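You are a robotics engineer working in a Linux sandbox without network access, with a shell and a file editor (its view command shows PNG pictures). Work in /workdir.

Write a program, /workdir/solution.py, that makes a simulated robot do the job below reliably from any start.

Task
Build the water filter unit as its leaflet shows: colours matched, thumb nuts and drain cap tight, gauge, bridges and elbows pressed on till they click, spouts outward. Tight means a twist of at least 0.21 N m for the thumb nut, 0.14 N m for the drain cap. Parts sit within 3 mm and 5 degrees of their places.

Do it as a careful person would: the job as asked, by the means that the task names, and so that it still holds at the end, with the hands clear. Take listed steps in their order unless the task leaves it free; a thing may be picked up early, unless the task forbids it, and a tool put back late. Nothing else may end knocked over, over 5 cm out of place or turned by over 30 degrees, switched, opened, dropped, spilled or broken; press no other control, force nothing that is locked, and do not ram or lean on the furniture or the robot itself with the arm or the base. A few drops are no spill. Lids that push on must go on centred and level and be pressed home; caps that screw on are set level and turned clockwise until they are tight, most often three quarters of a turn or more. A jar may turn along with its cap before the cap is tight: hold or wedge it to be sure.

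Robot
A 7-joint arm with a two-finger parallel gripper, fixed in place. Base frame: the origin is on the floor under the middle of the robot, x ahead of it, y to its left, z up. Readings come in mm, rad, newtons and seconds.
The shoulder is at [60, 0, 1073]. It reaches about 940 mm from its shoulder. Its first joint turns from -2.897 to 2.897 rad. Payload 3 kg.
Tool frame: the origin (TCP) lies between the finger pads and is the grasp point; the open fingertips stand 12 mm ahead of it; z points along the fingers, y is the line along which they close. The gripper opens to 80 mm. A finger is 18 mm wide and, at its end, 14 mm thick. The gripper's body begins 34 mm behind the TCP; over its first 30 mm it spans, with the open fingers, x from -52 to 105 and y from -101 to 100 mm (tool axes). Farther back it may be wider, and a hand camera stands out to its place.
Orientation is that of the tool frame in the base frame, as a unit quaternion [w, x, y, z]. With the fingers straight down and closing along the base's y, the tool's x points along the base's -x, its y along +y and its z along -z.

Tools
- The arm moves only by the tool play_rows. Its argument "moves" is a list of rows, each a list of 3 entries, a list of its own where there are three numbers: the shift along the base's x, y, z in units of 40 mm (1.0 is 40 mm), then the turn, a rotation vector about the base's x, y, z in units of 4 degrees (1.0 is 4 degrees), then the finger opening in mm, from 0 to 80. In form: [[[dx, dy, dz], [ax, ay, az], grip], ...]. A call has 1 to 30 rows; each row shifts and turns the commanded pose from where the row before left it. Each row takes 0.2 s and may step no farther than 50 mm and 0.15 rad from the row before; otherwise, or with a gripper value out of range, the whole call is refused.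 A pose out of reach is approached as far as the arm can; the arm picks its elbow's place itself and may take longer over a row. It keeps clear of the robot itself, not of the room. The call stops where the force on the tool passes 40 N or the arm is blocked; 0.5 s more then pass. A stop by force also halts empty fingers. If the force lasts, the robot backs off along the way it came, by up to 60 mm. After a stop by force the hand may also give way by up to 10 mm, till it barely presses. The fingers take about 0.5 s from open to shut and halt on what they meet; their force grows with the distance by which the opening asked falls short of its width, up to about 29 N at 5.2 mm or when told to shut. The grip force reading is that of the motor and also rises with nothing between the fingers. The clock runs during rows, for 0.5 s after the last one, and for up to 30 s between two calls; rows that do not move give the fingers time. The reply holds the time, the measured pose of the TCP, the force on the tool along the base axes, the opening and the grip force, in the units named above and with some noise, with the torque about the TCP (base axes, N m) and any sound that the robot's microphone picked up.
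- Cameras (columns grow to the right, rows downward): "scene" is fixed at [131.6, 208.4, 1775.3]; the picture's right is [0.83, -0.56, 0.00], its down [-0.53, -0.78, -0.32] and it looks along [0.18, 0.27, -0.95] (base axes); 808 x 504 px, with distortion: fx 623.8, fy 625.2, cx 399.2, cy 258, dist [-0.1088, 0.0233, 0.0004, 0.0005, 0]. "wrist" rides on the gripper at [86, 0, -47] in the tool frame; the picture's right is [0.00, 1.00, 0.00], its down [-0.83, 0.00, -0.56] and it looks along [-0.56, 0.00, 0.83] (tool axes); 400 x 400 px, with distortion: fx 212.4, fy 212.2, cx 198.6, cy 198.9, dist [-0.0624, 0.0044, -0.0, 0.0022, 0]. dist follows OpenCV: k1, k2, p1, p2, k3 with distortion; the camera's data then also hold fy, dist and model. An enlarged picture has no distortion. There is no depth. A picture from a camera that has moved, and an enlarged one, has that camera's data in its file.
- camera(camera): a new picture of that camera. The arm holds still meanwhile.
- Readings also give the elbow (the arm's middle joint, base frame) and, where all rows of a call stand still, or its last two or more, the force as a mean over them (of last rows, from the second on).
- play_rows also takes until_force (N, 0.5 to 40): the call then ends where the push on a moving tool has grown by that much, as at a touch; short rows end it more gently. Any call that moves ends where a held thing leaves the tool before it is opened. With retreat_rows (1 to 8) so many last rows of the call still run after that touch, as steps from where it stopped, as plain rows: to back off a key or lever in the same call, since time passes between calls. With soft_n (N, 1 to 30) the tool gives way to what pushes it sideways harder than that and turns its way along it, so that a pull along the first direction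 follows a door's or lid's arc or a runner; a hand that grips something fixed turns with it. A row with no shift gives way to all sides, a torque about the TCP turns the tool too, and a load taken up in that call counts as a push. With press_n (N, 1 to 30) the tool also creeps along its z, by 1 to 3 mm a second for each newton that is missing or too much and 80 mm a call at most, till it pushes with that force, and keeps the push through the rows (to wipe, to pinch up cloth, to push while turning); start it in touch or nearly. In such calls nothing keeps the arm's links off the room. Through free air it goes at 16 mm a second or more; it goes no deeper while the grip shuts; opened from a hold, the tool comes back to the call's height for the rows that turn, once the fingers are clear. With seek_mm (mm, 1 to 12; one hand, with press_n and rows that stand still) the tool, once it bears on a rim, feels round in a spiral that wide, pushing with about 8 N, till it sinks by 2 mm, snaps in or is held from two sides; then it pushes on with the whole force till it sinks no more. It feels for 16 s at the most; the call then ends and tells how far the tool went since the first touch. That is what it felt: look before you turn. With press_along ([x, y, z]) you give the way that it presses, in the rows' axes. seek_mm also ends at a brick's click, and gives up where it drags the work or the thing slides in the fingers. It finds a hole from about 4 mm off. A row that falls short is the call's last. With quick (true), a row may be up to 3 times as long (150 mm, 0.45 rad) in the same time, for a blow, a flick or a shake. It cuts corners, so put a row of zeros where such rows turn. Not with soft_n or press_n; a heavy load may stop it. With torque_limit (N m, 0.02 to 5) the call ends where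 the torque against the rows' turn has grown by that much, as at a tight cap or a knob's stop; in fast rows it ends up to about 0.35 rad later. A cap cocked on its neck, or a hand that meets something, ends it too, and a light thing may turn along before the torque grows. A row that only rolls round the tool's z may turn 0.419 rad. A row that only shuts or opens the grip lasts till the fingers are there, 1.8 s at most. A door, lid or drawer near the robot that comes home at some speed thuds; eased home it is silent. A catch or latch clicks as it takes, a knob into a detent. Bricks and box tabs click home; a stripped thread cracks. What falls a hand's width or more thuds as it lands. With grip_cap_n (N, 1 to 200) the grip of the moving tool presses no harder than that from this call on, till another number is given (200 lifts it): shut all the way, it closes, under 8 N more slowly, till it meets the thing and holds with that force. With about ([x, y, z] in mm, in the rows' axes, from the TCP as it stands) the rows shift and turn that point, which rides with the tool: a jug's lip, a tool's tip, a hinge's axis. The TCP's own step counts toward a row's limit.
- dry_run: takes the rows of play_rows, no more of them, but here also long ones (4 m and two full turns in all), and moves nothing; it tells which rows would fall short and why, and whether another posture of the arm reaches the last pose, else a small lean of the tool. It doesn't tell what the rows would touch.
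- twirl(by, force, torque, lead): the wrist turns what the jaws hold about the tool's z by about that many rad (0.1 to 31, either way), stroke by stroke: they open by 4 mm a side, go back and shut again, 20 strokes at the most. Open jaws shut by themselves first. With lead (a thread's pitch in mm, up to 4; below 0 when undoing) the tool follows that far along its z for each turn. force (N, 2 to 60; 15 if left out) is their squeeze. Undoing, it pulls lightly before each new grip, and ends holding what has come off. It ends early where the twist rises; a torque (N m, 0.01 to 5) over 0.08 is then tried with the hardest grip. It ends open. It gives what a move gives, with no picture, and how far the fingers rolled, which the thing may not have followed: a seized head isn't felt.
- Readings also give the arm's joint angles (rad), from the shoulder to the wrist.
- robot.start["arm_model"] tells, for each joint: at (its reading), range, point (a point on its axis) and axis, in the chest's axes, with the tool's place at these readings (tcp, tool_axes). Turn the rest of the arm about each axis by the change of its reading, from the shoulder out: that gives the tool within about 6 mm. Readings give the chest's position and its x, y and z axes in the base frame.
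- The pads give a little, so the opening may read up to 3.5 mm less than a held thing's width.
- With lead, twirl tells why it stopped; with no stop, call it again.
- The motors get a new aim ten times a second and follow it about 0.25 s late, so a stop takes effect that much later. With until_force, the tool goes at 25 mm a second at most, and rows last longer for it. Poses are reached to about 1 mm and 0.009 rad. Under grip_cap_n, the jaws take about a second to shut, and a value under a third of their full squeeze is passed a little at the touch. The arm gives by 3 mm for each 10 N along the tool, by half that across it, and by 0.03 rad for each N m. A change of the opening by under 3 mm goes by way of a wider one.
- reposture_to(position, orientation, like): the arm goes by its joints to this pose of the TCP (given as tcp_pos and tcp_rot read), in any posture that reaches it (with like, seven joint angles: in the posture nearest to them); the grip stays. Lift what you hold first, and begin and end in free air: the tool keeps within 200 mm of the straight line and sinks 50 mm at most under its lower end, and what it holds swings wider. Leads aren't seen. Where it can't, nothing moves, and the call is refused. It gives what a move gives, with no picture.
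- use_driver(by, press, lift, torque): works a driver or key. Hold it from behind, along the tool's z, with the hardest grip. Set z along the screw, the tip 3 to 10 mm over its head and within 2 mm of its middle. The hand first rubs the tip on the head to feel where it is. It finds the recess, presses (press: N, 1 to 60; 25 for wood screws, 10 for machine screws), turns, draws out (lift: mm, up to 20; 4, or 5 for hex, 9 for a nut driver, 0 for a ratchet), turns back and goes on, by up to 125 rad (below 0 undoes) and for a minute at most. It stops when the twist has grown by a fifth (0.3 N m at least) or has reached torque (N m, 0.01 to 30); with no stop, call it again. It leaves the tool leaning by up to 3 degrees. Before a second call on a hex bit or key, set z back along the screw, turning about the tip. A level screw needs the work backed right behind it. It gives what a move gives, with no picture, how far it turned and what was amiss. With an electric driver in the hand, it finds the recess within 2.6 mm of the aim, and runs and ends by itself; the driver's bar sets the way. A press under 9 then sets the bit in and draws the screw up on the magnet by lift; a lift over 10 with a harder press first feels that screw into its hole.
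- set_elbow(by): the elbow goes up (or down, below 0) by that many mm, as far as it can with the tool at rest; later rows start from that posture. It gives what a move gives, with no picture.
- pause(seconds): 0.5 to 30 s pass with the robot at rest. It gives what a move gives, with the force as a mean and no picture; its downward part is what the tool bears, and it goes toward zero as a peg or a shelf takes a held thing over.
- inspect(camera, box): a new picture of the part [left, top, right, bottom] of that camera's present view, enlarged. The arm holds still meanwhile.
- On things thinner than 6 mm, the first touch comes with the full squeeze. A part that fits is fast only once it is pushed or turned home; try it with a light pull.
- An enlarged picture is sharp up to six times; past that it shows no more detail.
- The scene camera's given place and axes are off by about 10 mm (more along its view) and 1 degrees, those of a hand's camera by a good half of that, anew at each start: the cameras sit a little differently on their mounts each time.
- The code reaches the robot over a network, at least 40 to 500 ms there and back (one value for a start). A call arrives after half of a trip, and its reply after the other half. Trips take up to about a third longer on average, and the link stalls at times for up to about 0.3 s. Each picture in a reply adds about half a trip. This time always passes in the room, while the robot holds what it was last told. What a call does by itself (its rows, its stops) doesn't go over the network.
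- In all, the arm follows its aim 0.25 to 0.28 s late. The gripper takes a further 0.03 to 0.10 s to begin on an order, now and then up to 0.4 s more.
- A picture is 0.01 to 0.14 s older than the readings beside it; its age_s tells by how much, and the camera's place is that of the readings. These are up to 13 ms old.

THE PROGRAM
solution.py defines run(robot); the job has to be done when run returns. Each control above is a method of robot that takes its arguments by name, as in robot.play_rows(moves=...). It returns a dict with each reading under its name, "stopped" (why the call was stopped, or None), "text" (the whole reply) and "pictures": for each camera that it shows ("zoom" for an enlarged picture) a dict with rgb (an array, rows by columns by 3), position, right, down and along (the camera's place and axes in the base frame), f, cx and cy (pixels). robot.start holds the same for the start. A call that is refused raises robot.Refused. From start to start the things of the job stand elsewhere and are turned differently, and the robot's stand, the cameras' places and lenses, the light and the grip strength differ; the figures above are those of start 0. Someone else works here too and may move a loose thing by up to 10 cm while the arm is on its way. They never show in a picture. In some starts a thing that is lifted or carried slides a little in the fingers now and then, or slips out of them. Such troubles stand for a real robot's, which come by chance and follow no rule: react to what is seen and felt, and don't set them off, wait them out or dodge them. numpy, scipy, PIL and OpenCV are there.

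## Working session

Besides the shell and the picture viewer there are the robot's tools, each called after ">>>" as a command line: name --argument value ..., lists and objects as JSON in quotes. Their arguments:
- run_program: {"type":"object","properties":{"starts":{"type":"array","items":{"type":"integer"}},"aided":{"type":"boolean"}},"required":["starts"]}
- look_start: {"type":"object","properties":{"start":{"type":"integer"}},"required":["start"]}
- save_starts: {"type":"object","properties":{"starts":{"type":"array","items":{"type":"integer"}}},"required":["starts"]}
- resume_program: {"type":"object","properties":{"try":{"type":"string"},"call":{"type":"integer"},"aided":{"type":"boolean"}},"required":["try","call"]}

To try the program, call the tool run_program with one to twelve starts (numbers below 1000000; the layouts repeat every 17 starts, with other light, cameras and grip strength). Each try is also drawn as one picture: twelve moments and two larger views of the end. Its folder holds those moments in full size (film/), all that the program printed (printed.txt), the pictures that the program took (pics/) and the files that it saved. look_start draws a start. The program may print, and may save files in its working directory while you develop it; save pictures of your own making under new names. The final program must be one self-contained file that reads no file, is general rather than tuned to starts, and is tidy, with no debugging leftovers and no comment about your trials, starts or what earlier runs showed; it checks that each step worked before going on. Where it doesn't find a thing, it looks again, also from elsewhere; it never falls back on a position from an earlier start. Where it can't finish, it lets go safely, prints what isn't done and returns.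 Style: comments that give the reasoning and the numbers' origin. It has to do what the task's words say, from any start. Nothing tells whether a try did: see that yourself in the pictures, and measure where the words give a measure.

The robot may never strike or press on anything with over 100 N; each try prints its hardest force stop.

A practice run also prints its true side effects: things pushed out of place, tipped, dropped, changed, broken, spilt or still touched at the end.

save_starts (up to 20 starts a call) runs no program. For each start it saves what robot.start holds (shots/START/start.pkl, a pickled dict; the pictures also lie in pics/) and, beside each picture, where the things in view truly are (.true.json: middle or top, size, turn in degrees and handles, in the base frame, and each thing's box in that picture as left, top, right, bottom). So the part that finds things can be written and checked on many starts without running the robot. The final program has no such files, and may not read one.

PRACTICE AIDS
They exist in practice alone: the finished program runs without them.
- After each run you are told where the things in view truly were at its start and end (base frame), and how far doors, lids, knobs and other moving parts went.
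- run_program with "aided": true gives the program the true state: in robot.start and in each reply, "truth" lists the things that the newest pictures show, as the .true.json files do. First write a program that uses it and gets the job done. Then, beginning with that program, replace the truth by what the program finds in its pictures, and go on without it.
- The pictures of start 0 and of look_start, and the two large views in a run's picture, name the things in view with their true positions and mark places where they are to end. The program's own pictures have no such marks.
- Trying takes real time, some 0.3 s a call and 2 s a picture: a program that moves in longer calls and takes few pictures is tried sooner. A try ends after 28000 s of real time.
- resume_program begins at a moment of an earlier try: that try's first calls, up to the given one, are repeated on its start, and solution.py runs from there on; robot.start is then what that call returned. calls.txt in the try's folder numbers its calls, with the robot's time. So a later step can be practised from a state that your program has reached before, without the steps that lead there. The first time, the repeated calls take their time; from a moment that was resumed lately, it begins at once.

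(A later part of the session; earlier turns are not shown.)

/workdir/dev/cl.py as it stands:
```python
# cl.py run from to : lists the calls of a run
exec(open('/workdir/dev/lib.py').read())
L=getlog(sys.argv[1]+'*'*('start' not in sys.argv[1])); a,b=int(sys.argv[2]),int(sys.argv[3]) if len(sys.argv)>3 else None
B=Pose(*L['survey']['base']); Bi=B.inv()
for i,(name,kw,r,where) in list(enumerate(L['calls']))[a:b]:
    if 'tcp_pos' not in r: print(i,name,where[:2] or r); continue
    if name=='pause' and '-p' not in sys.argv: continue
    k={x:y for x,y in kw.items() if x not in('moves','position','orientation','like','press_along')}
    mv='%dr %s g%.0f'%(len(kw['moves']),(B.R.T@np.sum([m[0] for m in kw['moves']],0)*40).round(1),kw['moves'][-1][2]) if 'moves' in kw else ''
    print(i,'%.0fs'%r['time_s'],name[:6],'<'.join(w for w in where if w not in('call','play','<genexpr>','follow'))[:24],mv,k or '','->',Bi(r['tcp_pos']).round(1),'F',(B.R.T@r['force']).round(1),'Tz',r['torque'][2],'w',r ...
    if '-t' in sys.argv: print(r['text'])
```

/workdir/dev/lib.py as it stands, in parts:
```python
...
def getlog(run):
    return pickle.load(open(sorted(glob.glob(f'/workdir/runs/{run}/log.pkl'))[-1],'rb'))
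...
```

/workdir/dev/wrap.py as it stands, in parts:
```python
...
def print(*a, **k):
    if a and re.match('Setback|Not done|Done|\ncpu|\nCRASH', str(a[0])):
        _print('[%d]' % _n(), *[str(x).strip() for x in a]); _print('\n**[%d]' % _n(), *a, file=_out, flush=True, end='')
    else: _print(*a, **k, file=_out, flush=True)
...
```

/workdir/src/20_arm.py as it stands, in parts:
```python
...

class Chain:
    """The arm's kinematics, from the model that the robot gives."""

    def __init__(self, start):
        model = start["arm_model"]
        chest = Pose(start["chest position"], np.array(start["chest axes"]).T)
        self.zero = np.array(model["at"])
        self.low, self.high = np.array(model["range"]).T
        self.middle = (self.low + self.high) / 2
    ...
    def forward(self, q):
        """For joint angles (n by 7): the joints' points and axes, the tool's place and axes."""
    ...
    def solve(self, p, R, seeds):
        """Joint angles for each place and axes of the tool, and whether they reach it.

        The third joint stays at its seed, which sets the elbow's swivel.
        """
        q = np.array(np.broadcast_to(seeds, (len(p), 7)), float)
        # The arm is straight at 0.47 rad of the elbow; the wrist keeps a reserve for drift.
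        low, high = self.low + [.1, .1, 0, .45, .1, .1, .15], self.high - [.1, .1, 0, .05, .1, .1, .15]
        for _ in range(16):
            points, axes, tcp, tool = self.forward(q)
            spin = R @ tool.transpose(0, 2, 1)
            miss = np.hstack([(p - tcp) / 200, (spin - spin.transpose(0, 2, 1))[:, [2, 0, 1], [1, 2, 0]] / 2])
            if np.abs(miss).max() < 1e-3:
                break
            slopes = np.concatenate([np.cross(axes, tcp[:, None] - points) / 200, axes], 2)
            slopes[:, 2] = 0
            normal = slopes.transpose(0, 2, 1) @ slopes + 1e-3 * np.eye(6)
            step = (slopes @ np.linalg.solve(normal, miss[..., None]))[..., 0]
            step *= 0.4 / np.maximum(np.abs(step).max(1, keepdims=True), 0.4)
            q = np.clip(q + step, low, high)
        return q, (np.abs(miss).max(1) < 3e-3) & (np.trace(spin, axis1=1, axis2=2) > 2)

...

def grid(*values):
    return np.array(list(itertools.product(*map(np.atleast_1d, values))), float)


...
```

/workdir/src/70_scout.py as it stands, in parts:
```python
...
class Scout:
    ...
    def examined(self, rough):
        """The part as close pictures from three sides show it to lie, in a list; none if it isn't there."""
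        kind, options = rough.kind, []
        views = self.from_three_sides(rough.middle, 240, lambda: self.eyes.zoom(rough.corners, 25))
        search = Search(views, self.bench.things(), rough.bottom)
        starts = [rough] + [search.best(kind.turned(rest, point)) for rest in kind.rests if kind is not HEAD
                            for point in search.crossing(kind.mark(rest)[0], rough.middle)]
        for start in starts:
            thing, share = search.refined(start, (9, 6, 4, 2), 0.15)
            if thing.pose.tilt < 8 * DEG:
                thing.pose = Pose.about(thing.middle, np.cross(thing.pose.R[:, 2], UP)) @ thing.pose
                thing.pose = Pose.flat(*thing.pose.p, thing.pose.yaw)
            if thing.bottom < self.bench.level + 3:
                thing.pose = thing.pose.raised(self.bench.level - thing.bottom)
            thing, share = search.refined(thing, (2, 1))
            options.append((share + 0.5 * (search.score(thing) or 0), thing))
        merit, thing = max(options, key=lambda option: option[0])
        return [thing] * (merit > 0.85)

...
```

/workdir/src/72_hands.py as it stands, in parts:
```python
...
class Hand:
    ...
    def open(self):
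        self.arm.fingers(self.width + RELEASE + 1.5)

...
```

>>> run_program --starts '[6,2,7,8]' --aided true

```text
start 6: the program ran to its end; ended at 435 s after 256 calls; force stops 1, the hardest at 40 N; side effects: none; picture: runs/026_start6/film.png
truly, at the start (base frame, mm): filter base middle [322.0, 435.0, 841.0], turned -45.0 degrees; sediment cartridge middle [452.0, 503.0, 814.0], turned -144.0 degrees; carbon cartridge middle [178.0, 624.0, 814.0], turned 90.0 degrees; membrane cartridge middle [545.0, 378.0, 814.0], turned -46.0 degrees; mineral cartridge middle [218.0, 704.0, 814.0], turned 147.0 degrees; seal ring middle [342.0, 608.0, 744.0], turned 50.0 degrees; seal ring middle [375.0, 568.0, 744.0], turned 50.0 degrees; seal ring middle [5.0, 451.0, 744.0], turned 50.0 degrees; seal ring middle [52.0, 666.0, 744.0], turned 164.0 degrees; filter head middle [240.0, 354.0, 757.0], turned -45.0 degrees; pressure gauge middle [247.0, 211.0, 754.0], turned 139.0 degrees; drain cap middle [405.0, 173.0, 749.0], turned -35.0 degrees; thumb nut middle [679.0, 447.0, 748.0], turned -158.0 degrees; thumb nut middle [515.0, 266.0, 748.0], turned -125.0 degrees; bridge pipe middle [109.0, 534.0, 755.0], turned 67.0 degrees; bridge pipe middle [150.0, 287.0, 755.0], turned 93.0 degrees
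truly, at the end (base frame, mm): filter base middle [322.0, 435.0, 841.0], turned -45.0 degrees; sediment cartridge middle [452.0, 503.0, 814.0], turned -144.0 degrees; carbon cartridge middle [178.0, 624.0, 814.0], turned 90.0 degrees; membrane cartridge middle [34.0, 572.0, 814.0], turned -46.0 degrees; mineral cartridge middle [218.0, 704.0, 814.0], turned 147.0 degrees; seal ring middle [342.0, 608.0, 744.0], turned 50.0 degrees; seal ring middle [375.0, 568.0, 744.0], turned 50.0 degrees; seal ring middle [5.0, 451.0, 744.0], turned 50.0 degrees; seal ring middle [52.0, 666.0, 744.0], turned 164.0 degrees; filter head middle [240.0, 354.0, 757.0], turned -45.0 degrees; pressure gauge middle [247.0, 211.0, 754.0], turned 139.0 degrees; drain cap middle [405.0, 173.0, 749.0], turned -35.0 degrees; thumb nut middle [679.0, 447.0, 748.0], turned -158.0 degrees; thumb nut middle [515.0, 266.0, 748.0], turned -125.0 degrees; bridge pipe middle [109.0, 534.0, 755.0], turned 67.0 degrees; bridge pipe middle [150.0, 287.0, 755.0], turned 93.0 degrees
[170] Setback: something was in the way
[221] Setback: stopped on the way
[256] CRASH examined:1830 < _examined2:2396 < take_stock:1811 < look_again:1837 < recover:2293 < work:2300 TypeError("can't multiply sequence by non-int of type 'numpy.bool'")
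[256] cpu 196 s, calls 257, pictures 67

start 2: the program ran to its end; ended at 512 s after 293 calls; force stops 1, the hardest at 40 N; side effects: none; picture: runs/026_start2/film.png
truly, at the start (base frame, mm): filter base middle [567.0, 268.0, 841.0], turned -45.0 degrees; sediment cartridge middle [700.0, 306.0, 814.0], turned -45.0 degrees; carbon cartridge middle [380.0, 425.0, 814.0], turned 30.0 degrees; membrane cartridge middle [803.0, 148.0, 814.0], turned 140.0 degrees; mineral cartridge middle [480.0, 491.0, 814.0], turned -175.0 degrees; seal ring middle [266.0, 274.0, 744.0], turned -171.0 degrees; seal ring middle [517.0, 21.0, 744.0], turned -68.0 degrees; seal ring middle [320.0, 342.0, 744.0], turned -146.0 degrees; seal ring middle [244.0, 377.0, 744.0], turned 80.0 degrees; filter head middle [520.0, 155.0, 757.0], turned -45.0 degrees; pressure gauge middle [895.0, 273.0, 754.0], turned -167.0 degrees; drain cap middle [642.0, 336.0, 749.0], turned -138.0 degrees; thumb nut middle [704.0, 127.0, 748.0], turned -50.0 degrees; thumb nut middle [821.0, 218.0, 748.0], turned -60.0 degrees; bridge pipe middle [338.0, 264.0, 755.0], turned -89.0 degrees; bridge pipe middle [500.0, 83.0, 755.0], turned 49.0 degrees
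truly, at the end (base frame, mm): filter base middle [567.0, 268.0, 841.0], turned -45.0 degrees; sediment cartridge middle [747.0, 89.0, 814.0], turned 0.0 degrees; carbon cartridge middle [380.0, 425.0, 814.0], turned 30.0 degrees; membrane cartridge middle [803.0, 148.0, 814.0], turned 140.0 degrees; mineral cartridge middle [480.0, 491.0, 814.0], turned -175.0 degrees; seal ring middle [266.0, 274.0, 744.0], turned -171.0 degrees; seal ring middle [517.0, 21.0, 744.0], turned -68.0 degrees; seal ring middle [320.0, 342.0, 744.0], turned -146.0 degrees; seal ring middle [244.0, 377.0, 744.0], turned 80.0 degrees; filter head middle [520.0, 155.0, 757.0], turned -45.0 degrees; pressure gauge middle [895.0, 273.0, 754.0], turned -167.0 degrees; drain cap middle [642.0, 336.0, 749.0], turned -138.0 degrees; thumb nut middle [375.0, 182.0, 748.0], turned -30.0 degrees; thumb nut middle [823.0, 218.0, 748.0], turned -68.0 degrees; bridge pipe middle [314.0, 253.0, 755.0], turned -118.0 degrees; bridge pipe middle [500.0, 83.0, 755.0], turned 49.0 degrees
[195] Setback: something was in the way
[250] Setback: the bridge has been moved
[293] CRASH examined:1830 < _examined2:2396 < take_stock:1811 < look_again:1837 < recover:2293 < work:2300 TypeError("can't multiply sequence by non-int of type 'numpy.bool'")
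[293] cpu 230 s, calls 294, pictures 75

start 7: the program ran to its end; ended at 349 s after 207 calls; force stops 0; side effects: none; picture: runs/026_start7/film.png
truly, at the start (base frame, mm): filter base middle [374.0, 450.0, 841.0], turned -45.0 degrees; sediment cartridge middle [654.0, 338.0, 814.0], turned -34.0 degrees; carbon cartridge middle [435.0, 554.0, 814.0], turned 162.0 degrees; membrane cartridge middle [737.0, 419.0, 814.0], turned -110.0 degrees; mineral cartridge middle [309.0, 728.0, 814.0], turned 31.0 degrees; seal ring middle [270.0, 274.0, 744.0], turned 17.0 degrees; seal ring middle [131.0, 578.0, 744.0], turned 79.0 degrees; seal ring middle [364.0, 636.0, 744.0], turned 126.0 degrees; seal ring middle [196.0, 470.0, 744.0], turned -28.0 degrees; filter head middle [332.0, 297.0, 757.0], turned -46.0 degrees; pressure gauge middle [515.0, 246.0, 754.0], turned 18.0 degrees; drain cap middle [331.0, 211.0, 749.0], turned 69.0 degrees; thumb nut middle [525.0, 461.0, 748.0], turned 103.0 degrees; thumb nut middle [589.0, 415.0, 748.0], turned -25.0 degrees; bridge pipe middle [19.0, 565.0, 755.0], turned 53.0 degrees; bridge pipe middle [145.0, 433.0, 755.0], turned 161.0 degrees
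truly, at the end (base frame, mm): filter base middle [374.0, 450.0, 841.0], turned -45.0 degrees; sediment cartridge middle [654.0, 338.0, 814.0], turned -34.0 degrees; carbon cartridge middle [435.0, 554.0, 814.0], turned 162.0 degrees; membrane cartridge middle [737.0, 419.0, 814.0], turned -110.0 degrees; mineral cartridge middle [309.0, 728.0, 814.0], turned 31.0 degrees; seal ring middle [270.0, 274.0, 744.0], turned 17.0 degrees; seal ring middle [131.0, 578.0, 744.0], turned 79.0 degrees; seal ring middle [364.0, 636.0, 744.0], turned 126.0 degrees; seal ring middle [196.0, 470.0, 744.0], turned -28.0 degrees; filter head middle [332.0, 297.0, 757.0], turned -46.0 degrees; pressure gauge middle [515.0, 246.0, 754.0], turned 18.0 degrees; drain cap middle [331.0, 211.0, 749.0], turned 69.0 degrees; thumb nut middle [525.0, 461.0, 748.0], turned 103.0 degrees; thumb nut middle [589.0, 415.0, 748.0], turned -25.0 degrees; bridge pipe middle [19.0, 565.0, 755.0], turned 53.0 degrees; bridge pipe middle [145.0, 433.0, 755.0], turned 161.0 degrees
[207] CRASH examined:1830 < _examined2:2396 < take_stock:1811 < survey:1772 < _survey2:2404 < look_again:1840 TypeError("can't multiply sequence by non-int of type 'numpy.bool'")
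[207] cpu 178 s, calls 208, pictures 65

start 8: the program ran to its end; ended at 1347 s after 692 calls; force stops 0; side effects: none; picture: runs/026_start8/film.png
truly, at the start (base frame, mm): filter base middle [274.0, 582.0, 841.0], turned 0.0 degrees; sediment cartridge middle [459.0, 747.0, 814.0], turned 12.0 degrees; carbon cartridge middle [37.0, 441.0, 814.0], turned -121.0 degrees; membrane cartridge middle [513.0, 643.0, 814.0], turned 88.0 degrees; mineral cartridge middle [20.0, 641.0, 814.0], turned 140.0 degrees; seal ring middle [129.0, 408.0, 744.0], turned 24.0 degrees; seal ring middle [252.0, 715.0, 744.0], turned -162.0 degrees; seal ring middle [-58.0, 502.0, 744.0], turned 152.0 degrees; seal ring middle [68.0, 372.0, 744.0], turned 172.0 degrees; filter head middle [327.0, 466.0, 757.0], turned 3.0 degrees; pressure gauge middle [468.0, 380.0, 754.0], turned 84.0 degrees; drain cap middle [529.0, 746.0, 749.0], turned 2.0 degrees; thumb nut middle [421.0, 680.0, 748.0], turned -15.0 degrees; thumb nut middle [542.0, 572.0, 748.0], turned -2.0 degrees; bridge pipe middle [79.0, 534.0, 755.0], turned 99.0 degrees; bridge pipe middle [126.0, 473.0, 755.0], turned -76.0 degrees
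truly, at the end (base frame, mm): filter base middle [282.0, 582.0, 841.0], turned 0.0 degrees; sediment cartridge middle [245.0, 387.0, 814.0], turned 143.0 degrees; carbon cartridge middle [37.0, 441.0, 814.0], turned -121.0 degrees; membrane cartridge middle [-12.0, 565.0, 814.0], turned -12.0 degrees; mineral cartridge middle [20.0, 641.0, 814.0], turned 140.0 degrees; seal ring middle [129.0, 408.0, 744.0], turned 24.0 degrees; seal ring middle [252.0, 715.0, 744.0], turned -162.0 degrees; seal ring middle [-58.0, 502.0, 744.0], turned 152.0 degrees; seal ring middle [68.0, 372.0, 744.0], turned 172.0 degrees; filter head middle [327.0, 466.0, 757.0], turned 3.0 degrees; pressure gauge middle [224.0, 549.0, 780.0], turned 104.0 degrees; drain cap middle [529.0, 746.0, 749.0], turned 2.0 degrees; thumb nut middle [320.0, 387.0, 748.0], turned -49.0 degrees; thumb nut middle [425.0, 418.0, 748.0], turned 53.0 degrees; bridge pipe middle [79.0, 534.0, 755.0], turned 99.0 degrees; bridge pipe middle [126.0, 473.0, 755.0], turned -76.0 degrees
[426] Setback: no way to go on
[514] Setback: no way to go on
[602] Setback: no way to go on
[690] Setback: no way to go on
[692] Not done: drain cap, orange cartridge, black cartridge, teal cartridge, green cartridge, seal ring, seal ring, seal ring, seal ring, head, thumb nut, thumb nut, bridge, bridge, bridge, red elbow, blue elbow
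[692] cpu 444 s, calls 693, pictures 184
```

```bash
cd /workdir && sed -i 's/return \[thing\] \* (merit > 0.85)/return [thing] if merit > 0.85 else []/' src/70_scout.py; for s in 6 2 7 8; do echo "== $s"; cut -c1-330 runs/026_start$s/dev.txt | grep -v '^$' | head -24; done
```

```text
== 6
#116 survey () missing []
#116 teal cartridge(198,119)>(-300,-105) c0.3 L0 s0.0 pin(-0.8,-1.0)0.80 hold(0.5,-0.3,-0.2)0.85
#143 blue elbow(188,45)>(-135,-210) c1.6 L20 s0.8 pin(0.6,1.8,6.7)0.92 pin(4.0,0.2,-23.3)0.92 pin(-1.2,-0.1,22.2)0.81 pin(1.0,1.0,2.5)0.81 pin(2.0,3.6,-19.4)0.80 pin(1.5,0.6,5.9)0.57 pin(1.8,0.8,6.1)0.57 pin(0.4,1.5,-6.4)0.57 pin(1.0,1.2,-1.7)0.53 pin(1.1,1.3,-0.4)0.61 pin(1.1,0.9,-3.2)0.60 pin(-1.5,4.9,36.7)0.92   REFUSED repos
 hold(-0.0,-0.3,0.4)0.86 !![170 repost] the force on the tool passed its limit at 40 N (the readings are from after the stop); the commanded pose is n
**[170] Setback: something was in the way
#171 blue elbow(188,47)>(188,47) c0.8 L20 s0.8 hold(-0.4,-0.1,0.0)0.76 base(0.1,-0.1)0.92
#203 blue elbow(187,48)>(-135,-210) c1.5 L20 s0.8 pin(0.1,-0.5,0.7)0.91 pin(3.7,-1.7,-29.3)0.91 pin(-2.2,-2.3,22.5)0.78 pin(-0.4,-1.2,6.5)0.80 pin(0.6,1.9,-19.5)0.78 pin(-0.0,-0.5,0.4)0.59 pin(-0.2,-0.3,-2.0)0.58 pin(-2.1,-0.0,-16.8)0.57 pin(-0.1,-0.6,-1.2)0.56 pin(0.2,-0.2,2.9)0.60 pin(-0.0,-1.0,-3.9)0.61 pin(-2.4,2.3,30.7)0.91
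**[221] Setback: stopped on the way base(0.2,0.1)0.92
**[256] 
CRASH examined:1830 < _examined2:2396 < take_stock:1811 < look_again:1837 < recover:2293 < work:2300 TypeError("can't multiply sequence by non-int of type 'numpy.bool'")
**[256] 
cpu 196 s, calls 257, pictures 67
== 2
#115 survey () missing []
#115 thumb nut(198,-3)>(-75,-195) c1.1 L0 s0.0 SW pin(-0.6,0.3)0.86 hold(0.0,0.7,0.3)0.85
#143 orange cartridge(69,122)>(255,0) c0.3 L0 s0.0 pin(-1.1,-0.5)0.85 hold(0.1,-0.3,-0.3)0.92
#169 thumb nut(215,144)>(-150,-105) c1.6 L20 s-1.2 pin(1.3,-0.2)0.84   REFUSED reposture_to it found no way there; nothing moved
 hold(-0.6,1.1,0.3)0.89 !![195 repost] the force on the tool passed its limit at 40 N (the readings are from after the stop); the commanded pose is n
**[195] Setback: something was in the way
#196 thumb nut(216,145)>(216,145) c0.9 L20 s-1.2 hold(0.6,-1.7,0.3)0.89 TRUE(1.2,-0.9,4.2) t1 base(0.1,-0.2)0.92
#227 thumb nut(216,145)>(-150,-105) c1.7 L20 s-1.2 pin(1.3,-1.1)0.79   REFUSED reposture_to it found no way there; nothing moved
 pin(0.0,0.0)0.07 pin(0.0,0.0)0.07
**[250] Setback: the bridge has been moved
#251 thumb nut(217,145)>(217,145) c1.3 L20 s-1.2 hold(-0.7,1.2,0.4)0.91 base(0.1,0.1)0.92
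**[293] 
CRASH examined:1830 < _examined2:2396 < take_stock:1811 < look_again:1837 < recover:2293 < work:2300 TypeError("can't multiply sequence by non-int of type 'numpy.bool'")
**[293] 
cpu 230 s, calls 294, pictures 75
== 7
#115 survey () missing ['black cartridge']
**[207] 
CRASH examined:1830 < _examined2:2396 < take_stock:1811 < survey:1772 < _survey2:2404 < look_again:1840 TypeError("can't multiply sequence by non-int of type 'numpy.bool'")
**[207] 
cpu 178 s, calls 208, pictures 65
== 8
#115 survey () missing []
#115 orange cartridge(186,165)>(270,-90) c0.5 L20 s0.0 pin(-0.3,-1.4)0.82 hold-skip
#143 teal cartridge(240,60)>(-285,-15) c0.3 L0 s0.0 pin(0.1,-0.6)0.69 pin(0.1,-0.6)0.69 hold(0.1,-0.3,-0.2)0.87
#170 thumb nut(148,96)>(45,-195) c1.2 L10 s-1.2 pin(0.2,0.3)0.81 hold(-0.8,0.5,1.0)0.88
#198 orange cartridge(270,-90)>(-30,-195) c0.3 L0 s0.0 pin(-0.4,-0.2)0.91 hold(0.5,-0.4,-0.4)0.91
#224 red elbow(212,-9)>(270,-90) c0.5 L0 s0.0 pin(-0.1,0.0,-1.1)0.86 pin(0.4,-0.5,3.9)0.56 pin(-2.6,1.8,-26.0)0.56 pin(0.3,-0.1,1.8)0.52 pin(1.2,0.9,12.3)0.58 pin(0.5,1.3,12.0)0.64 pin(0.1,0.2,2.5)0.65 pin(1.1,-1.6,-13.6)0.63 pin(0.1,-0.0)0.56 pin(1.8,-0.1,-13.8)0.53 pin(-1.9,-2.3,23.5)0.56 pin(0.4,0.6,-6.3)0.56 hold(-0.3,0.3,-0
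#251 thumb nut(268,-12)>(150,-165) c0.2 L0 s0.4 pin(0.5,-0.4)0.88 hold(-0.3,-0.1,0.8)0.86
#278 base(0,0)>(100,0) c0.0 L0 s0.0 base(-0.5,0.0)0.92
#298 base(0,0)>(100,0) c0.0 L0 s0.0 base(-0.3,0.1)0.92
#317 gauge(187,-203) c0.0 L10 s0.0 pin(-0.5,0.7)0.87 hold(0.1,0.1,-1.1)0.73 aim(0.0,0.5)0.77 end(-0.2,0.4,0.2)
#426 survey ((-50, -25.0, 0),) missing []
**[426] Setback: no way to go on base(0.0,-0.2)0.92
#514 survey ((-50, -25.0, 0),) missing []
**[514] Setback: no way to go on base(0.0,0.1)0.92
#602 survey ((-50, -25.0, 0),) missing []
**[602] Setback: no way to go on base(-0.3,0.1)0.92
#690 survey ((-50, -25.0, 0),) missing []
**[690] Setback: no way to go on
**[692] Not done: drain cap, orange cartridge, black cartridge, teal cartridge, green cartridge, seal ring, seal ring, seal ring, seal ring, head, thumb nut, thumb nut, bridge, bridge, bridge, red elbow, blue elbow
**[692] 
cpu 444 s, calls 693, pictures 184
```

```bash
cd /workdir && python3 dev/cl.py 026_start6 150 172 | cut -c1-200; python3 dev/cl.py 026_start6 214 223 | cut -c1-200; python3 - <<'EOF'
exec(open('/workdir/dev/lib.py').read())
for run,a,b in (('026_start6',156,171),('026_start2',182,196)):
    L=getlog(run)
    for i in range(a,b):
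        n,kw,r,w=L['calls'][i]
        if n in('reposture_to','play_rows'): print(i,n,np.array(r.get('joint angles',[])),np.array(kw.get('like',[])),r.get('refused',''),(r.get('stopped') or '')[:60])
EOF
```

```text
150 camera ['wide', 'review']
151 228s play_r lower<grasp<take<carry_o 11r [   0.5   -1.2 -135.1] g50 {'until_force': 3.5} -> [186.7  51.5  51.8] F [ 0.4 -0.3 -0.9] Tz 0.01 w 49.6 
152 229s repost settle<lower<grasp<take<   -> [187.2  52.   49.5] F [0. 1. 0.] Tz 0.0 w 49.6 
154 inspect ['zoom', 'close_look']
155 234s play_r lower<grasp<take<carry_o 3r [ -0.9   1.9 -27.6] g50 {'until_force': 3.5} -> [185.4  54.8  23.3] F [0.1 0.1 0.1] Tz 0.02 w 49.6 
156 235s repost settle<lower<grasp<take<   -> [186.9  54.2  20. ] F [ 0.2 -0.8 -0.3] Tz 0.02 w 49.6 
158 237s play_r stand<fingers<grasp<take 1r [0. 0. 0.] g0  -> [186.6  54.   20. ] F [ 0.3 -0.  -0.4] Tz -0.01 w 30.9 
160 239s play_r rise<take<carry_out<_car 3r [ 0.  0. 10.] g0 {'until_force': 9} -> [186.5  53.7  30.5] F [ 0.1 -0.4 -0.8] Tz -0.04 w 30.9 
161 246s play_r travel<come_over<set_dow 30r [-265.1 -160.   230.8] g0  -> [ -78.8 -107.1  260.7] F [-0.3  1.  -0.6] Tz 0.0 w 30.9 
162 249s play_r travel<come_over<set_dow 11r [ -62.9 -107.3    9.2] g0  -> [-142.7 -213.6  269.6] F [0.2 0.8 0.1] Tz -0.02 w 30.9 
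163 reposture_to {'refused': 'it found no way there; nothing moved'}
164 250s play_r settle<travel<come_over< 1r [ 1.2 -0.   0.9] g0  -> [-141.6 -214.   270.4] F [0.5 0.2 0.6] Tz -0.03 w 30.9 
165 251s play_r travel<come_over<set_dow 2r [  0.    0.4 -75.4] g0  -> [-138.2 -213.8  195.7] F [0.1 0.1 0.2] Tz 0.02 w 30.8 
167 camera ['wide', 'review']
168 inspect ['zoom', 'check_hold']
169 260s play_r lower<set_down<carry_out 12r [  -2.9    0.2 -159. ] g0 {'until_force': 3.5} -> [-142.3 -213.1   35.9] F [ 0.6 -0.1 -0.8] Tz 0.01 w 30.7 
170 262s repost settle<lower<set_down<ca   -> [-136.2 -231.6   19.8] F [-0.4  0.2  0.1] Tz 0.02 w 30.7 the force on the tool passed its limit a
171 264s play_r rise<back_off<recover<wo 9r [ 0.  0. 35.] g0 {'until_force': 9} -> [-136.2 -231.6   54.7] F [-0.9  0.4  0.1] Tz 0.01 w 30.7 
214 351s repost settle<lower<grasp<take<   -> [185.8  53.8  19.6] F [-0.5  0.2  0. ] Tz -0.02 w 49.6 
216 353s play_r stand<fingers<grasp<take 1r [0. 0. 0.] g0  -> [186.3  54.1  19.7] F [ 0.1  0.1 -0.1] Tz 0.0 w 30.6 
218 355s play_r rise<take<carry_out<_car 3r [ 0.  0. 10.] g0 {'until_force': 9} -> [185.6  54.6  29.4] F [-0.2  0.1 -0.6] Tz 0.01 w 30.6 
219 362s play_r travel<come_over<set_dow 30r [-261.  -159.5  230.4] g0  -> [ -75.9 -106.3  260.4] F [-0.6  0.5  0.9] Tz -0.03 w 30.6 
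220 365s play_r travel<come_over<set_dow 12r [ -63.4 -111.4    9.6] g0  -> [-138.2 -216.6  269.2] F [-0.8  0.4  0.3] Tz -0.01 w 0.0 
221 366s repost settle<travel<come_over<   -> [-138.2 -216.6  269.3] F [-0.3 -0.1 -0.7] Tz 0.0 w 0.0 the held thing left the tool; the comman
222 368s play_r rise<back_off<recover<wo 9r [ 0.  0. 35.] g0 {'until_force': 9} -> [-138.  -215.9  305. ] F [ 0.9  0.2 -1.7] Tz -0.03 w 0.0 
156 reposture_to [-0.25  0.89  0.81  2.05 -0.51  0.67 -1.7 ] [-0.25  0.87  0.8   2.09 -0.5   0.6  -1.6 ]  
158 play_rows [-0.25  0.89  0.81  2.05 -0.51  0.67 -1.7 ] []  
160 play_rows [-0.26  0.87  0.83  2.06 -0.5   0.68 -1.7 ] []  
161 play_rows [-0.43  0.54  1.75  2.29 -0.41  1.29 -2.24] []  
162 play_rows [-0.33  0.65  1.93  2.4  -0.45  1.38 -2.49] []  
163 reposture_to [] [ 1.51 -0.22  0.    2.43  0.07  1.27 -2.98] it found no way there; nothing moved 
164 play_rows [-0.33  0.66  1.94  2.41 -0.45  1.38 -2.49] []  
165 play_rows [-0.21  0.58  1.72  2.49 -0.5   1.18 -2.52] []  
169 play_rows [ 0.37  0.7   1.01  2.46 -0.79  0.85 -2.38] []  
170 reposture_to [ 0.5   0.63  0.89  2.51 -0.73  0.74 -2.44] [ 1.53  0.38  0.    2.51  0.13  0.6  -3.05]  the force on the tool passed its limit at 40 N (the readings
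183 play_rows [ 0.9   1.53 -1.11  1.    0.97  1.   -2.17] []  
185 play_rows [ 0.9   1.49 -1.07  1.02  0.92  0.99 -2.17] []  
186 play_rows [ 1.53  0.88 -1.48  1.91  1.2   1.5  -0.28] []  
187 play_rows [ 2.28  1.05 -1.9   2.43  1.25  1.61  0.84] []  
188 reposture_to [] [ 0.63 -0.24  0.    2.53  0.46  0.87  1.37] it found no way there; nothing moved 
189 play_rows [ 2.28  1.05 -1.9   2.43  1.25  1.61  0.84] []  
190 play_rows [ 2.23  1.06 -1.71  2.48  1.39  1.5   0.78] []  
194 play_rows [ 2.01  1.14 -1.26  2.45  1.75  1.32  0.6 ] []  
195 reposture_to [ 1.99  1.07 -1.19  2.52  1.78  1.24  0.52] [0.74 0.42 0.   2.46 1.1  0.38 0.72]  the force on the tool passed its limit at 40 N (the readings
```

```bash
cd /workdir && ls old old/*| head -40; grep -n "def travel" -A14 old/*/60_plan.py | grep -v "src_v2" | head -30; cat > dev/dq.py <<'EOF'
exec(open('/workdir/dev/lib.py').read())
import os
rows={'travel':[],'lower':[]}
for run in sys.argv[1:]:
    L=getlog(run); prev=None
    for i,(n,kw,r,w) in enumerate(L['calls']):
        if n=='reposture_to' and prev:
            d=np.array(kw['like'])-prev['joint angles']; k='lower' if 'lower' in w else 'travel' if 'travel' in w else None
            if k: rows[k].append((np.abs(d).max(),kw['like'][2],prev['joint angles'][2],kw['like'][1],'refused' in r,r.get('time_s',0)-prev['time_s'],run,i))
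        if 'joint angles' in r: prev=r
for k,R in rows.items():
    a=np.array([r[0] for r in R]); print(k,len(a),np.percentile(a,[50,90,97,99,100]),'refused',sum(r[4] for r in R))
    for r in sorted(R,key=lambda r:-r[0])[:10]: print('  ',np.array(r[:6],float),*r[6:])
EOF
python3 dev/dq.py $(ls runs | grep "^02[346]")
```

```text
old:
src_v1
src_v2

old/src_v1:
00_head.py
10_vision.py
20_arm.py
30_parts.py
32_steps.py
40_room.py
50_sight.py
51_find.py
52_relief.py
60_plan.py
62_grips.py
70_job.py

old/src_v2:
00_head.py
10_vision.py
20_arm.py
30_parts.py
32_steps.py
40_room.py
50_sight.py
51_find.py
52_relief.py
60_plan.py
62_grips.py
70_scout.py
72_hands.py
80_job.py
old/src_v1/60_plan.py:78:    def travel(self, goal, q, load=None):
old/src_v1/60_plan.py-79-        """Goes to the goal in the posture q; load holds balls for a thing in the hand."""
old/src_v1/60_plan.py-80-        top, across, posture = self.route(goal, q, load)
old/src_v1/60_plan.py-81-        if not (self.arm.follow([top] + across) and self.arm.settle(across[-1], posture, within=4)
old/src_v1/60_plan.py-82-                and (across[-1].p[2] < goal.p[2] + 1 or self.arm.follow([goal]))):
old/src_v1/60_plan.py-83-            raise Setback("stopped on the way")
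old/src_v1/60_plan.py-84-
old/src_v1/60_plan.py-85-    def visit(self, goals):
old/src_v1/60_plan.py-86-        """Goes to the first of these poses that has room; False if none has."""
old/src_v1/60_plan.py-87-        q, cost = self.rate(goals, self.arm.grip, self.bench.columns())
old/src_v1/60_plan.py-88-        for i in np.flatnonzero(cost < 0.5)[:1]:
old/src_v1/60_plan.py-89-            self.travel(goals[i], q[i])
old/src_v1/60_plan.py-90-            return True
old/src_v1/60_plan.py-91-        return False
--
travel 983 [0.15 0.41 0.72 1.24 2.43] refused 0
   [ 2.43  0.    2.34 -1.    0.    6.7 ] 024_start6 204
   [ 1.96  0.    1.96 -0.23  0.    0.8 ] 026_start6 221
   [1.9  0.   0.02 0.39 0.   3.8 ] 023_start3 501
   [ 1.64  0.   -0.42  0.17  0.    3.  ] 024_start6 214
   [ 1.6   0.    0.01 -0.08  0.    3.4 ] 024_start9 181
   [1.54 0.   1.54 0.38 0.   3.7 ] 024_start7 240
   [ 1.52  0.   -1.52  0.39  0.    3.2 ] 026_start2 210
   [ 1.5   0.   -1.5   0.39  0.    3.2 ] 026_start2 264
   [1.33 0.   1.33 0.29 0.   3.1 ] 023_start13 817
   [ 1.3  -1.2   0.1   1.18  0.    2.7 ] 026_start2 172
lower 803 [0.06 0.12 0.25 0.43 1.51] refused 0
   [ 1.51  0.   -0.98  0.29  0.    3.2 ] 024_start6 209
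   [ 1.28  0.   -1.26  0.42  0.    1.2 ] 026_start2 195
   [1.16 0.   1.01 0.38 0.   1.3 ] 026_start6 170
   [0.65 0.8  0.45 1.1  0.   1.7 ] 024_start7 228
   [0.61 0.   0.18 0.52 0.   1.6 ] 024_start4 300
   [0.6  0.   0.52 0.39 0.   1.7 ] 024_start4 195
   [0.47 0.8  0.6  0.87 0.   1.4 ] 026_start6 152
   [0.44 0.   0.44 0.17 0.   1.4 ] 024_start2 513
   [0.43 0.8  0.59 0.88 0.   1.3 ] 024_start6 182
   [0.41 0.8  0.39 1.1  0.   1.5 ] 024_start6 197
```

```bash
cd /workdir && grep -c REFUSED runs/02[34]*/dev.txt | tr '\n' ' '; cat > /tmp/mn.py <<'EOF'
exec(open('/workdir/dev/lib.py').read())
src=open('/workdir/src/20_arm.py').read().replace("            slopes[:, 2] = 0\n","").replace("class Chain:","class Free:")
exec(src[:src.index('def grid(')])
E=[]
for run in sys.argv[1:]:
    L=getlog(run); prev=None; ch=Free(L['start']); c0=Chain(L['start'])
    for i,(n,kw,r,w) in enumerate(L['calls']):
        if n=='play_rows' and prev and 'lower' in w and prev['tcp_pos'][2]-r['tcp_pos'][2]>90:
            q0,q1=np.array(prev['joint angles']),np.array(r['joint angles']); *_,p,R=ch.forward(q1[None])
            a=ch.solve(p,R,q0)[0][0]; b=c0.solve(p,R,q0)[0][0]
            E.append((np.abs(b-q1).max(),np.abs(a-q1).max(),q0[2],q1[2],a[2],q0[1]))
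        if 'joint angles' in r: prev=r
E=np.array(E); print(np.percentile(E[:,:2],[50,90,99,100],axis=0)); print(E[np.argsort(-E[:,0])[:12]])
EOF
python3 /tmp/mn.py $(ls runs | grep "^02[46]")
```

```text
runs/023_start1/dev.txt:0 runs/023_start13/dev.txt:0 runs/023_start14/dev.txt:0 runs/023_start3/dev.txt:1 runs/024_start0/dev.txt:0 runs/024_start2/dev.txt:0 runs/024_start4/dev.txt:1 runs/024_start5/dev.txt:0 runs/024_start6/dev.txt:0 runs/024_start7/dev.txt:0 runs/024_start8/dev.txt:0 runs/024_start9/dev.txt:0 [[0.02 0.01]
 [0.12 0.04]
 [0.6  0.07]
 [2.36 0.1 ]]
[[ 2.36  0.1   1.72  1.01  0.94  0.58]
 [ 1.34  0.03 -1.71 -1.26 -1.25  1.06]
 [ 0.54  0.07  0.63  0.18  0.21  0.15]
 [ 0.49  0.02  0.77  0.39  0.4   0.6 ]
 [ 0.48  0.04  0.72  0.45  0.46  0.57]
 [ 0.28  0.02  0.76  0.58  0.59  0.34]
 [ 0.28  0.03 -0.   -0.1  -0.09  0.35]
 [ 0.26  0.01  0.8   0.63  0.64  0.38]
 [ 0.24  0.01  0.75  0.6   0.61  0.34]
 [ 0.21  0.01  0.74  0.59  0.61  0.36]
 [ 0.2   0.02 -0.75 -0.57 -0.59  0.62]
 [ 0.18  0.04  0.36  0.52  0.48 -0.26]]
```

```bash
cd /workdir && python3 dev/cl.py 026_start8 278 312 | cut -c1-210 | grep -v "camera\|inspect"; grep -h "base(0,0)" runs/02[34]*/dev.txt | cut -c1-150; for r in 024_start9 024_start8 024_start2 024_start5; do python3 dev/cl.py $r 0 700 | grep "play_r slide" | cut -c1-210; done
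```

```text
278 586s play_r rise<let_go<_let_go2<tou 3r [ 0.   0.  22.4] g39  -> [ 142.9 -163.4   37.3] F [ 0.4 -0.4  0.7] Tz 0.0 w 39.2 
279 600s play_r travel<come_over<grasp<s 24r [-178.4  187.1  160. ] g39  -> [-34.5  22.5 197. ] F [ 0.2 -0.2  1.1] Tz -0.02 w 39.2 
280 601s repost settle<travel<come_over<   -> [-35.8  23.7 197.7] F [0.3 0.4 0.4] Tz 0.04 w 39.2 
281 602s play_r travel<come_over<grasp<s 1r [  0.3  -0.  -10.4] g39  -> [-34.7  24.2 187.2] F [-0.4  1.1 -0.3] Tz 0.0 w 39.2 
282 603s play_r stand<fingers<grasp<slid 1r [0. 0. 0.] g71  -> [-34.8  24.1 186.9] F [-0.2  0.6 -0.8] Tz 0.0 w 70.9 
285 612s play_r lower<grasp<slide<carry_ 11r [  -0.7   -0.4 -143.9] g71 {'until_force': 3.5} -> [-35.6  23.7  43.3] F [ 0.2  0.2 -0.2] Tz 0.0 w 70.9 
286 614s repost settle<lower<grasp<slide   -> [-35.5  23.7  41. ] F [ 0.3 -1.3  0.3] Tz 0.01 w 70.9 
288 617s play_r stand<fingers<grasp<slid 1r [0. 0. 0.] g0  -> [-35.5  23.9  41.1] F [-0.9 -0.4  0.6] Tz -0.02 w 53.6 
289 618s play_r slide<carry_out<_carry2< 21r [100.    0.1   0. ] g0 {'until_force': 15} -> [-31.1  23.9  41.3] F [7.9 2.  0.3] Tz 0.15 w 53.6 stopped in row 3: the force on the tool 
290 620s play_r stand<fingers<open<slide 1r [0. 0. 0.] g64  -> [-31.1  23.9  41.3] F [-0.6  0.7  0.4] Tz 0.01 w 64.5 
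291 622s play_r rise<slide<carry_out<_ca 5r [ 0.  0. 40.] g64  -> [-34.8  23.2  81.2] F [ 0.4 -0.   0.2] Tz 0.0 w 64.5 
292 627s play_r travel<visit<look_down_o 19r [ 39.5 -38.7 268.8] g64  -> [  5.3 -15.3 349.9] F [ 0.6  1.  -1.3] Tz -0.01 w 64.5 
293 629s repost settle<travel<visit<look   -> [  4.8 -15.3 350.3] F [-0.1  0.4  0.2] Tz 0.01 w 64.5 
299 662s play_r travel<come_over<grasp<s 17r [ -36.6   39.3 -162.9] g64  -> [-31.8  23.8 188.7] F [ 0.2 -0.  -0.1] Tz -0.03 w 64.5 
300 664s repost settle<travel<come_over<   -> [-32.   24.3 187.5] F [-0.7  1.   0.1] Tz -0.01 w 64.5 
301 665s play_r stand<fingers<grasp<slid 1r [0. 0. 0.] g71  -> [-31.8  24.1 187.2] F [-0.3 -0.3  0.4] Tz 0.0 w 71.5 
304 674s play_r lower<grasp<slide<carry_ 11r [   0.2   -0.2 -144.2] g71 {'until_force': 3.5} -> [-30.8  23.3  43.8] F [-0.4  1.3  1.1] Tz 0.04 w 71.5 
305 675s repost settle<lower<grasp<slide   -> [-31.1  23.5  41.2] F [-0.4  0.   0. ] Tz 0.03 w 71.5 
307 678s play_r stand<fingers<grasp<slid 1r [0. 0. 0.] g0  -> [-31.6  24.   40.7] F [ 0.3  0.3 -0.7] Tz 0.02 w 53.5 
308 680s play_r slide<carry_out<_carry2< 20r [100.   0.   0.] g0 {'until_force': 15} -> [-27.6  24.1  40.7] F [ 5.9  3.8 -0.3] Tz 0.04 w 53.5 stopped in row 3: the force on the tool 
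309 682s play_r stand<fingers<open<slide 1r [0. 0. 0.] g64  -> [-27.6  24.1  40.8] F [-0.6  0.9 -0.9] Tz -0.01 w 63.5 
310 684s play_r rise<slide<carry_out<_ca 5r [ 0.  0. 40.] g64  -> [-30.4  22.9  80.4] F [-1.  -0.1 -0.5] Tz 0.01 w 63.5 
311 688s play_r travel<visit<look_down_o 19r [ 38.7 -38.3 269.6] g64  -> [  8.6 -14.4 351. ] F [ 0.   0.  -0.2] Tz -0.01 w 63.5 
#279 base(0,0)>(-45,0) c0.0 L0 s0.0 base(1.2,-0.0,0.5)0.92
#350 base(0,0)>(-100,-0) c0.1 L0 s0.0
#301 base(0,0)>(-0,-25) c0.0 L0 s0.0 base(-0.1,0.4,0.6)0.93
#300 base(0,0)>(100,0) c0.1 L0 s0.0
#318 base(0,0)>(-100,0) c0.0 L0 s0.0 base(0.1,0.0)0.93
329 658s play_r slide<carry_out<_carry2< 20r [-100.    -0.4    0. ] g0 {'until_force': 15} -> [-29.   23.6  41.3] F [-6.3 -2.4 -0.3] Tz -0.12 w 53.5 stopped in row 4: the force on the tool 
290 550s play_r slide<carry_out<_carry2< 9r [-45.    0.4   0. ] g0 {'until_force': 15} -> [-29.3  25.5  41. ] F [-7.2 -2.6  0.7] Tz -0.27 w 53.5 stopped in row 3: the force on the tool 
```

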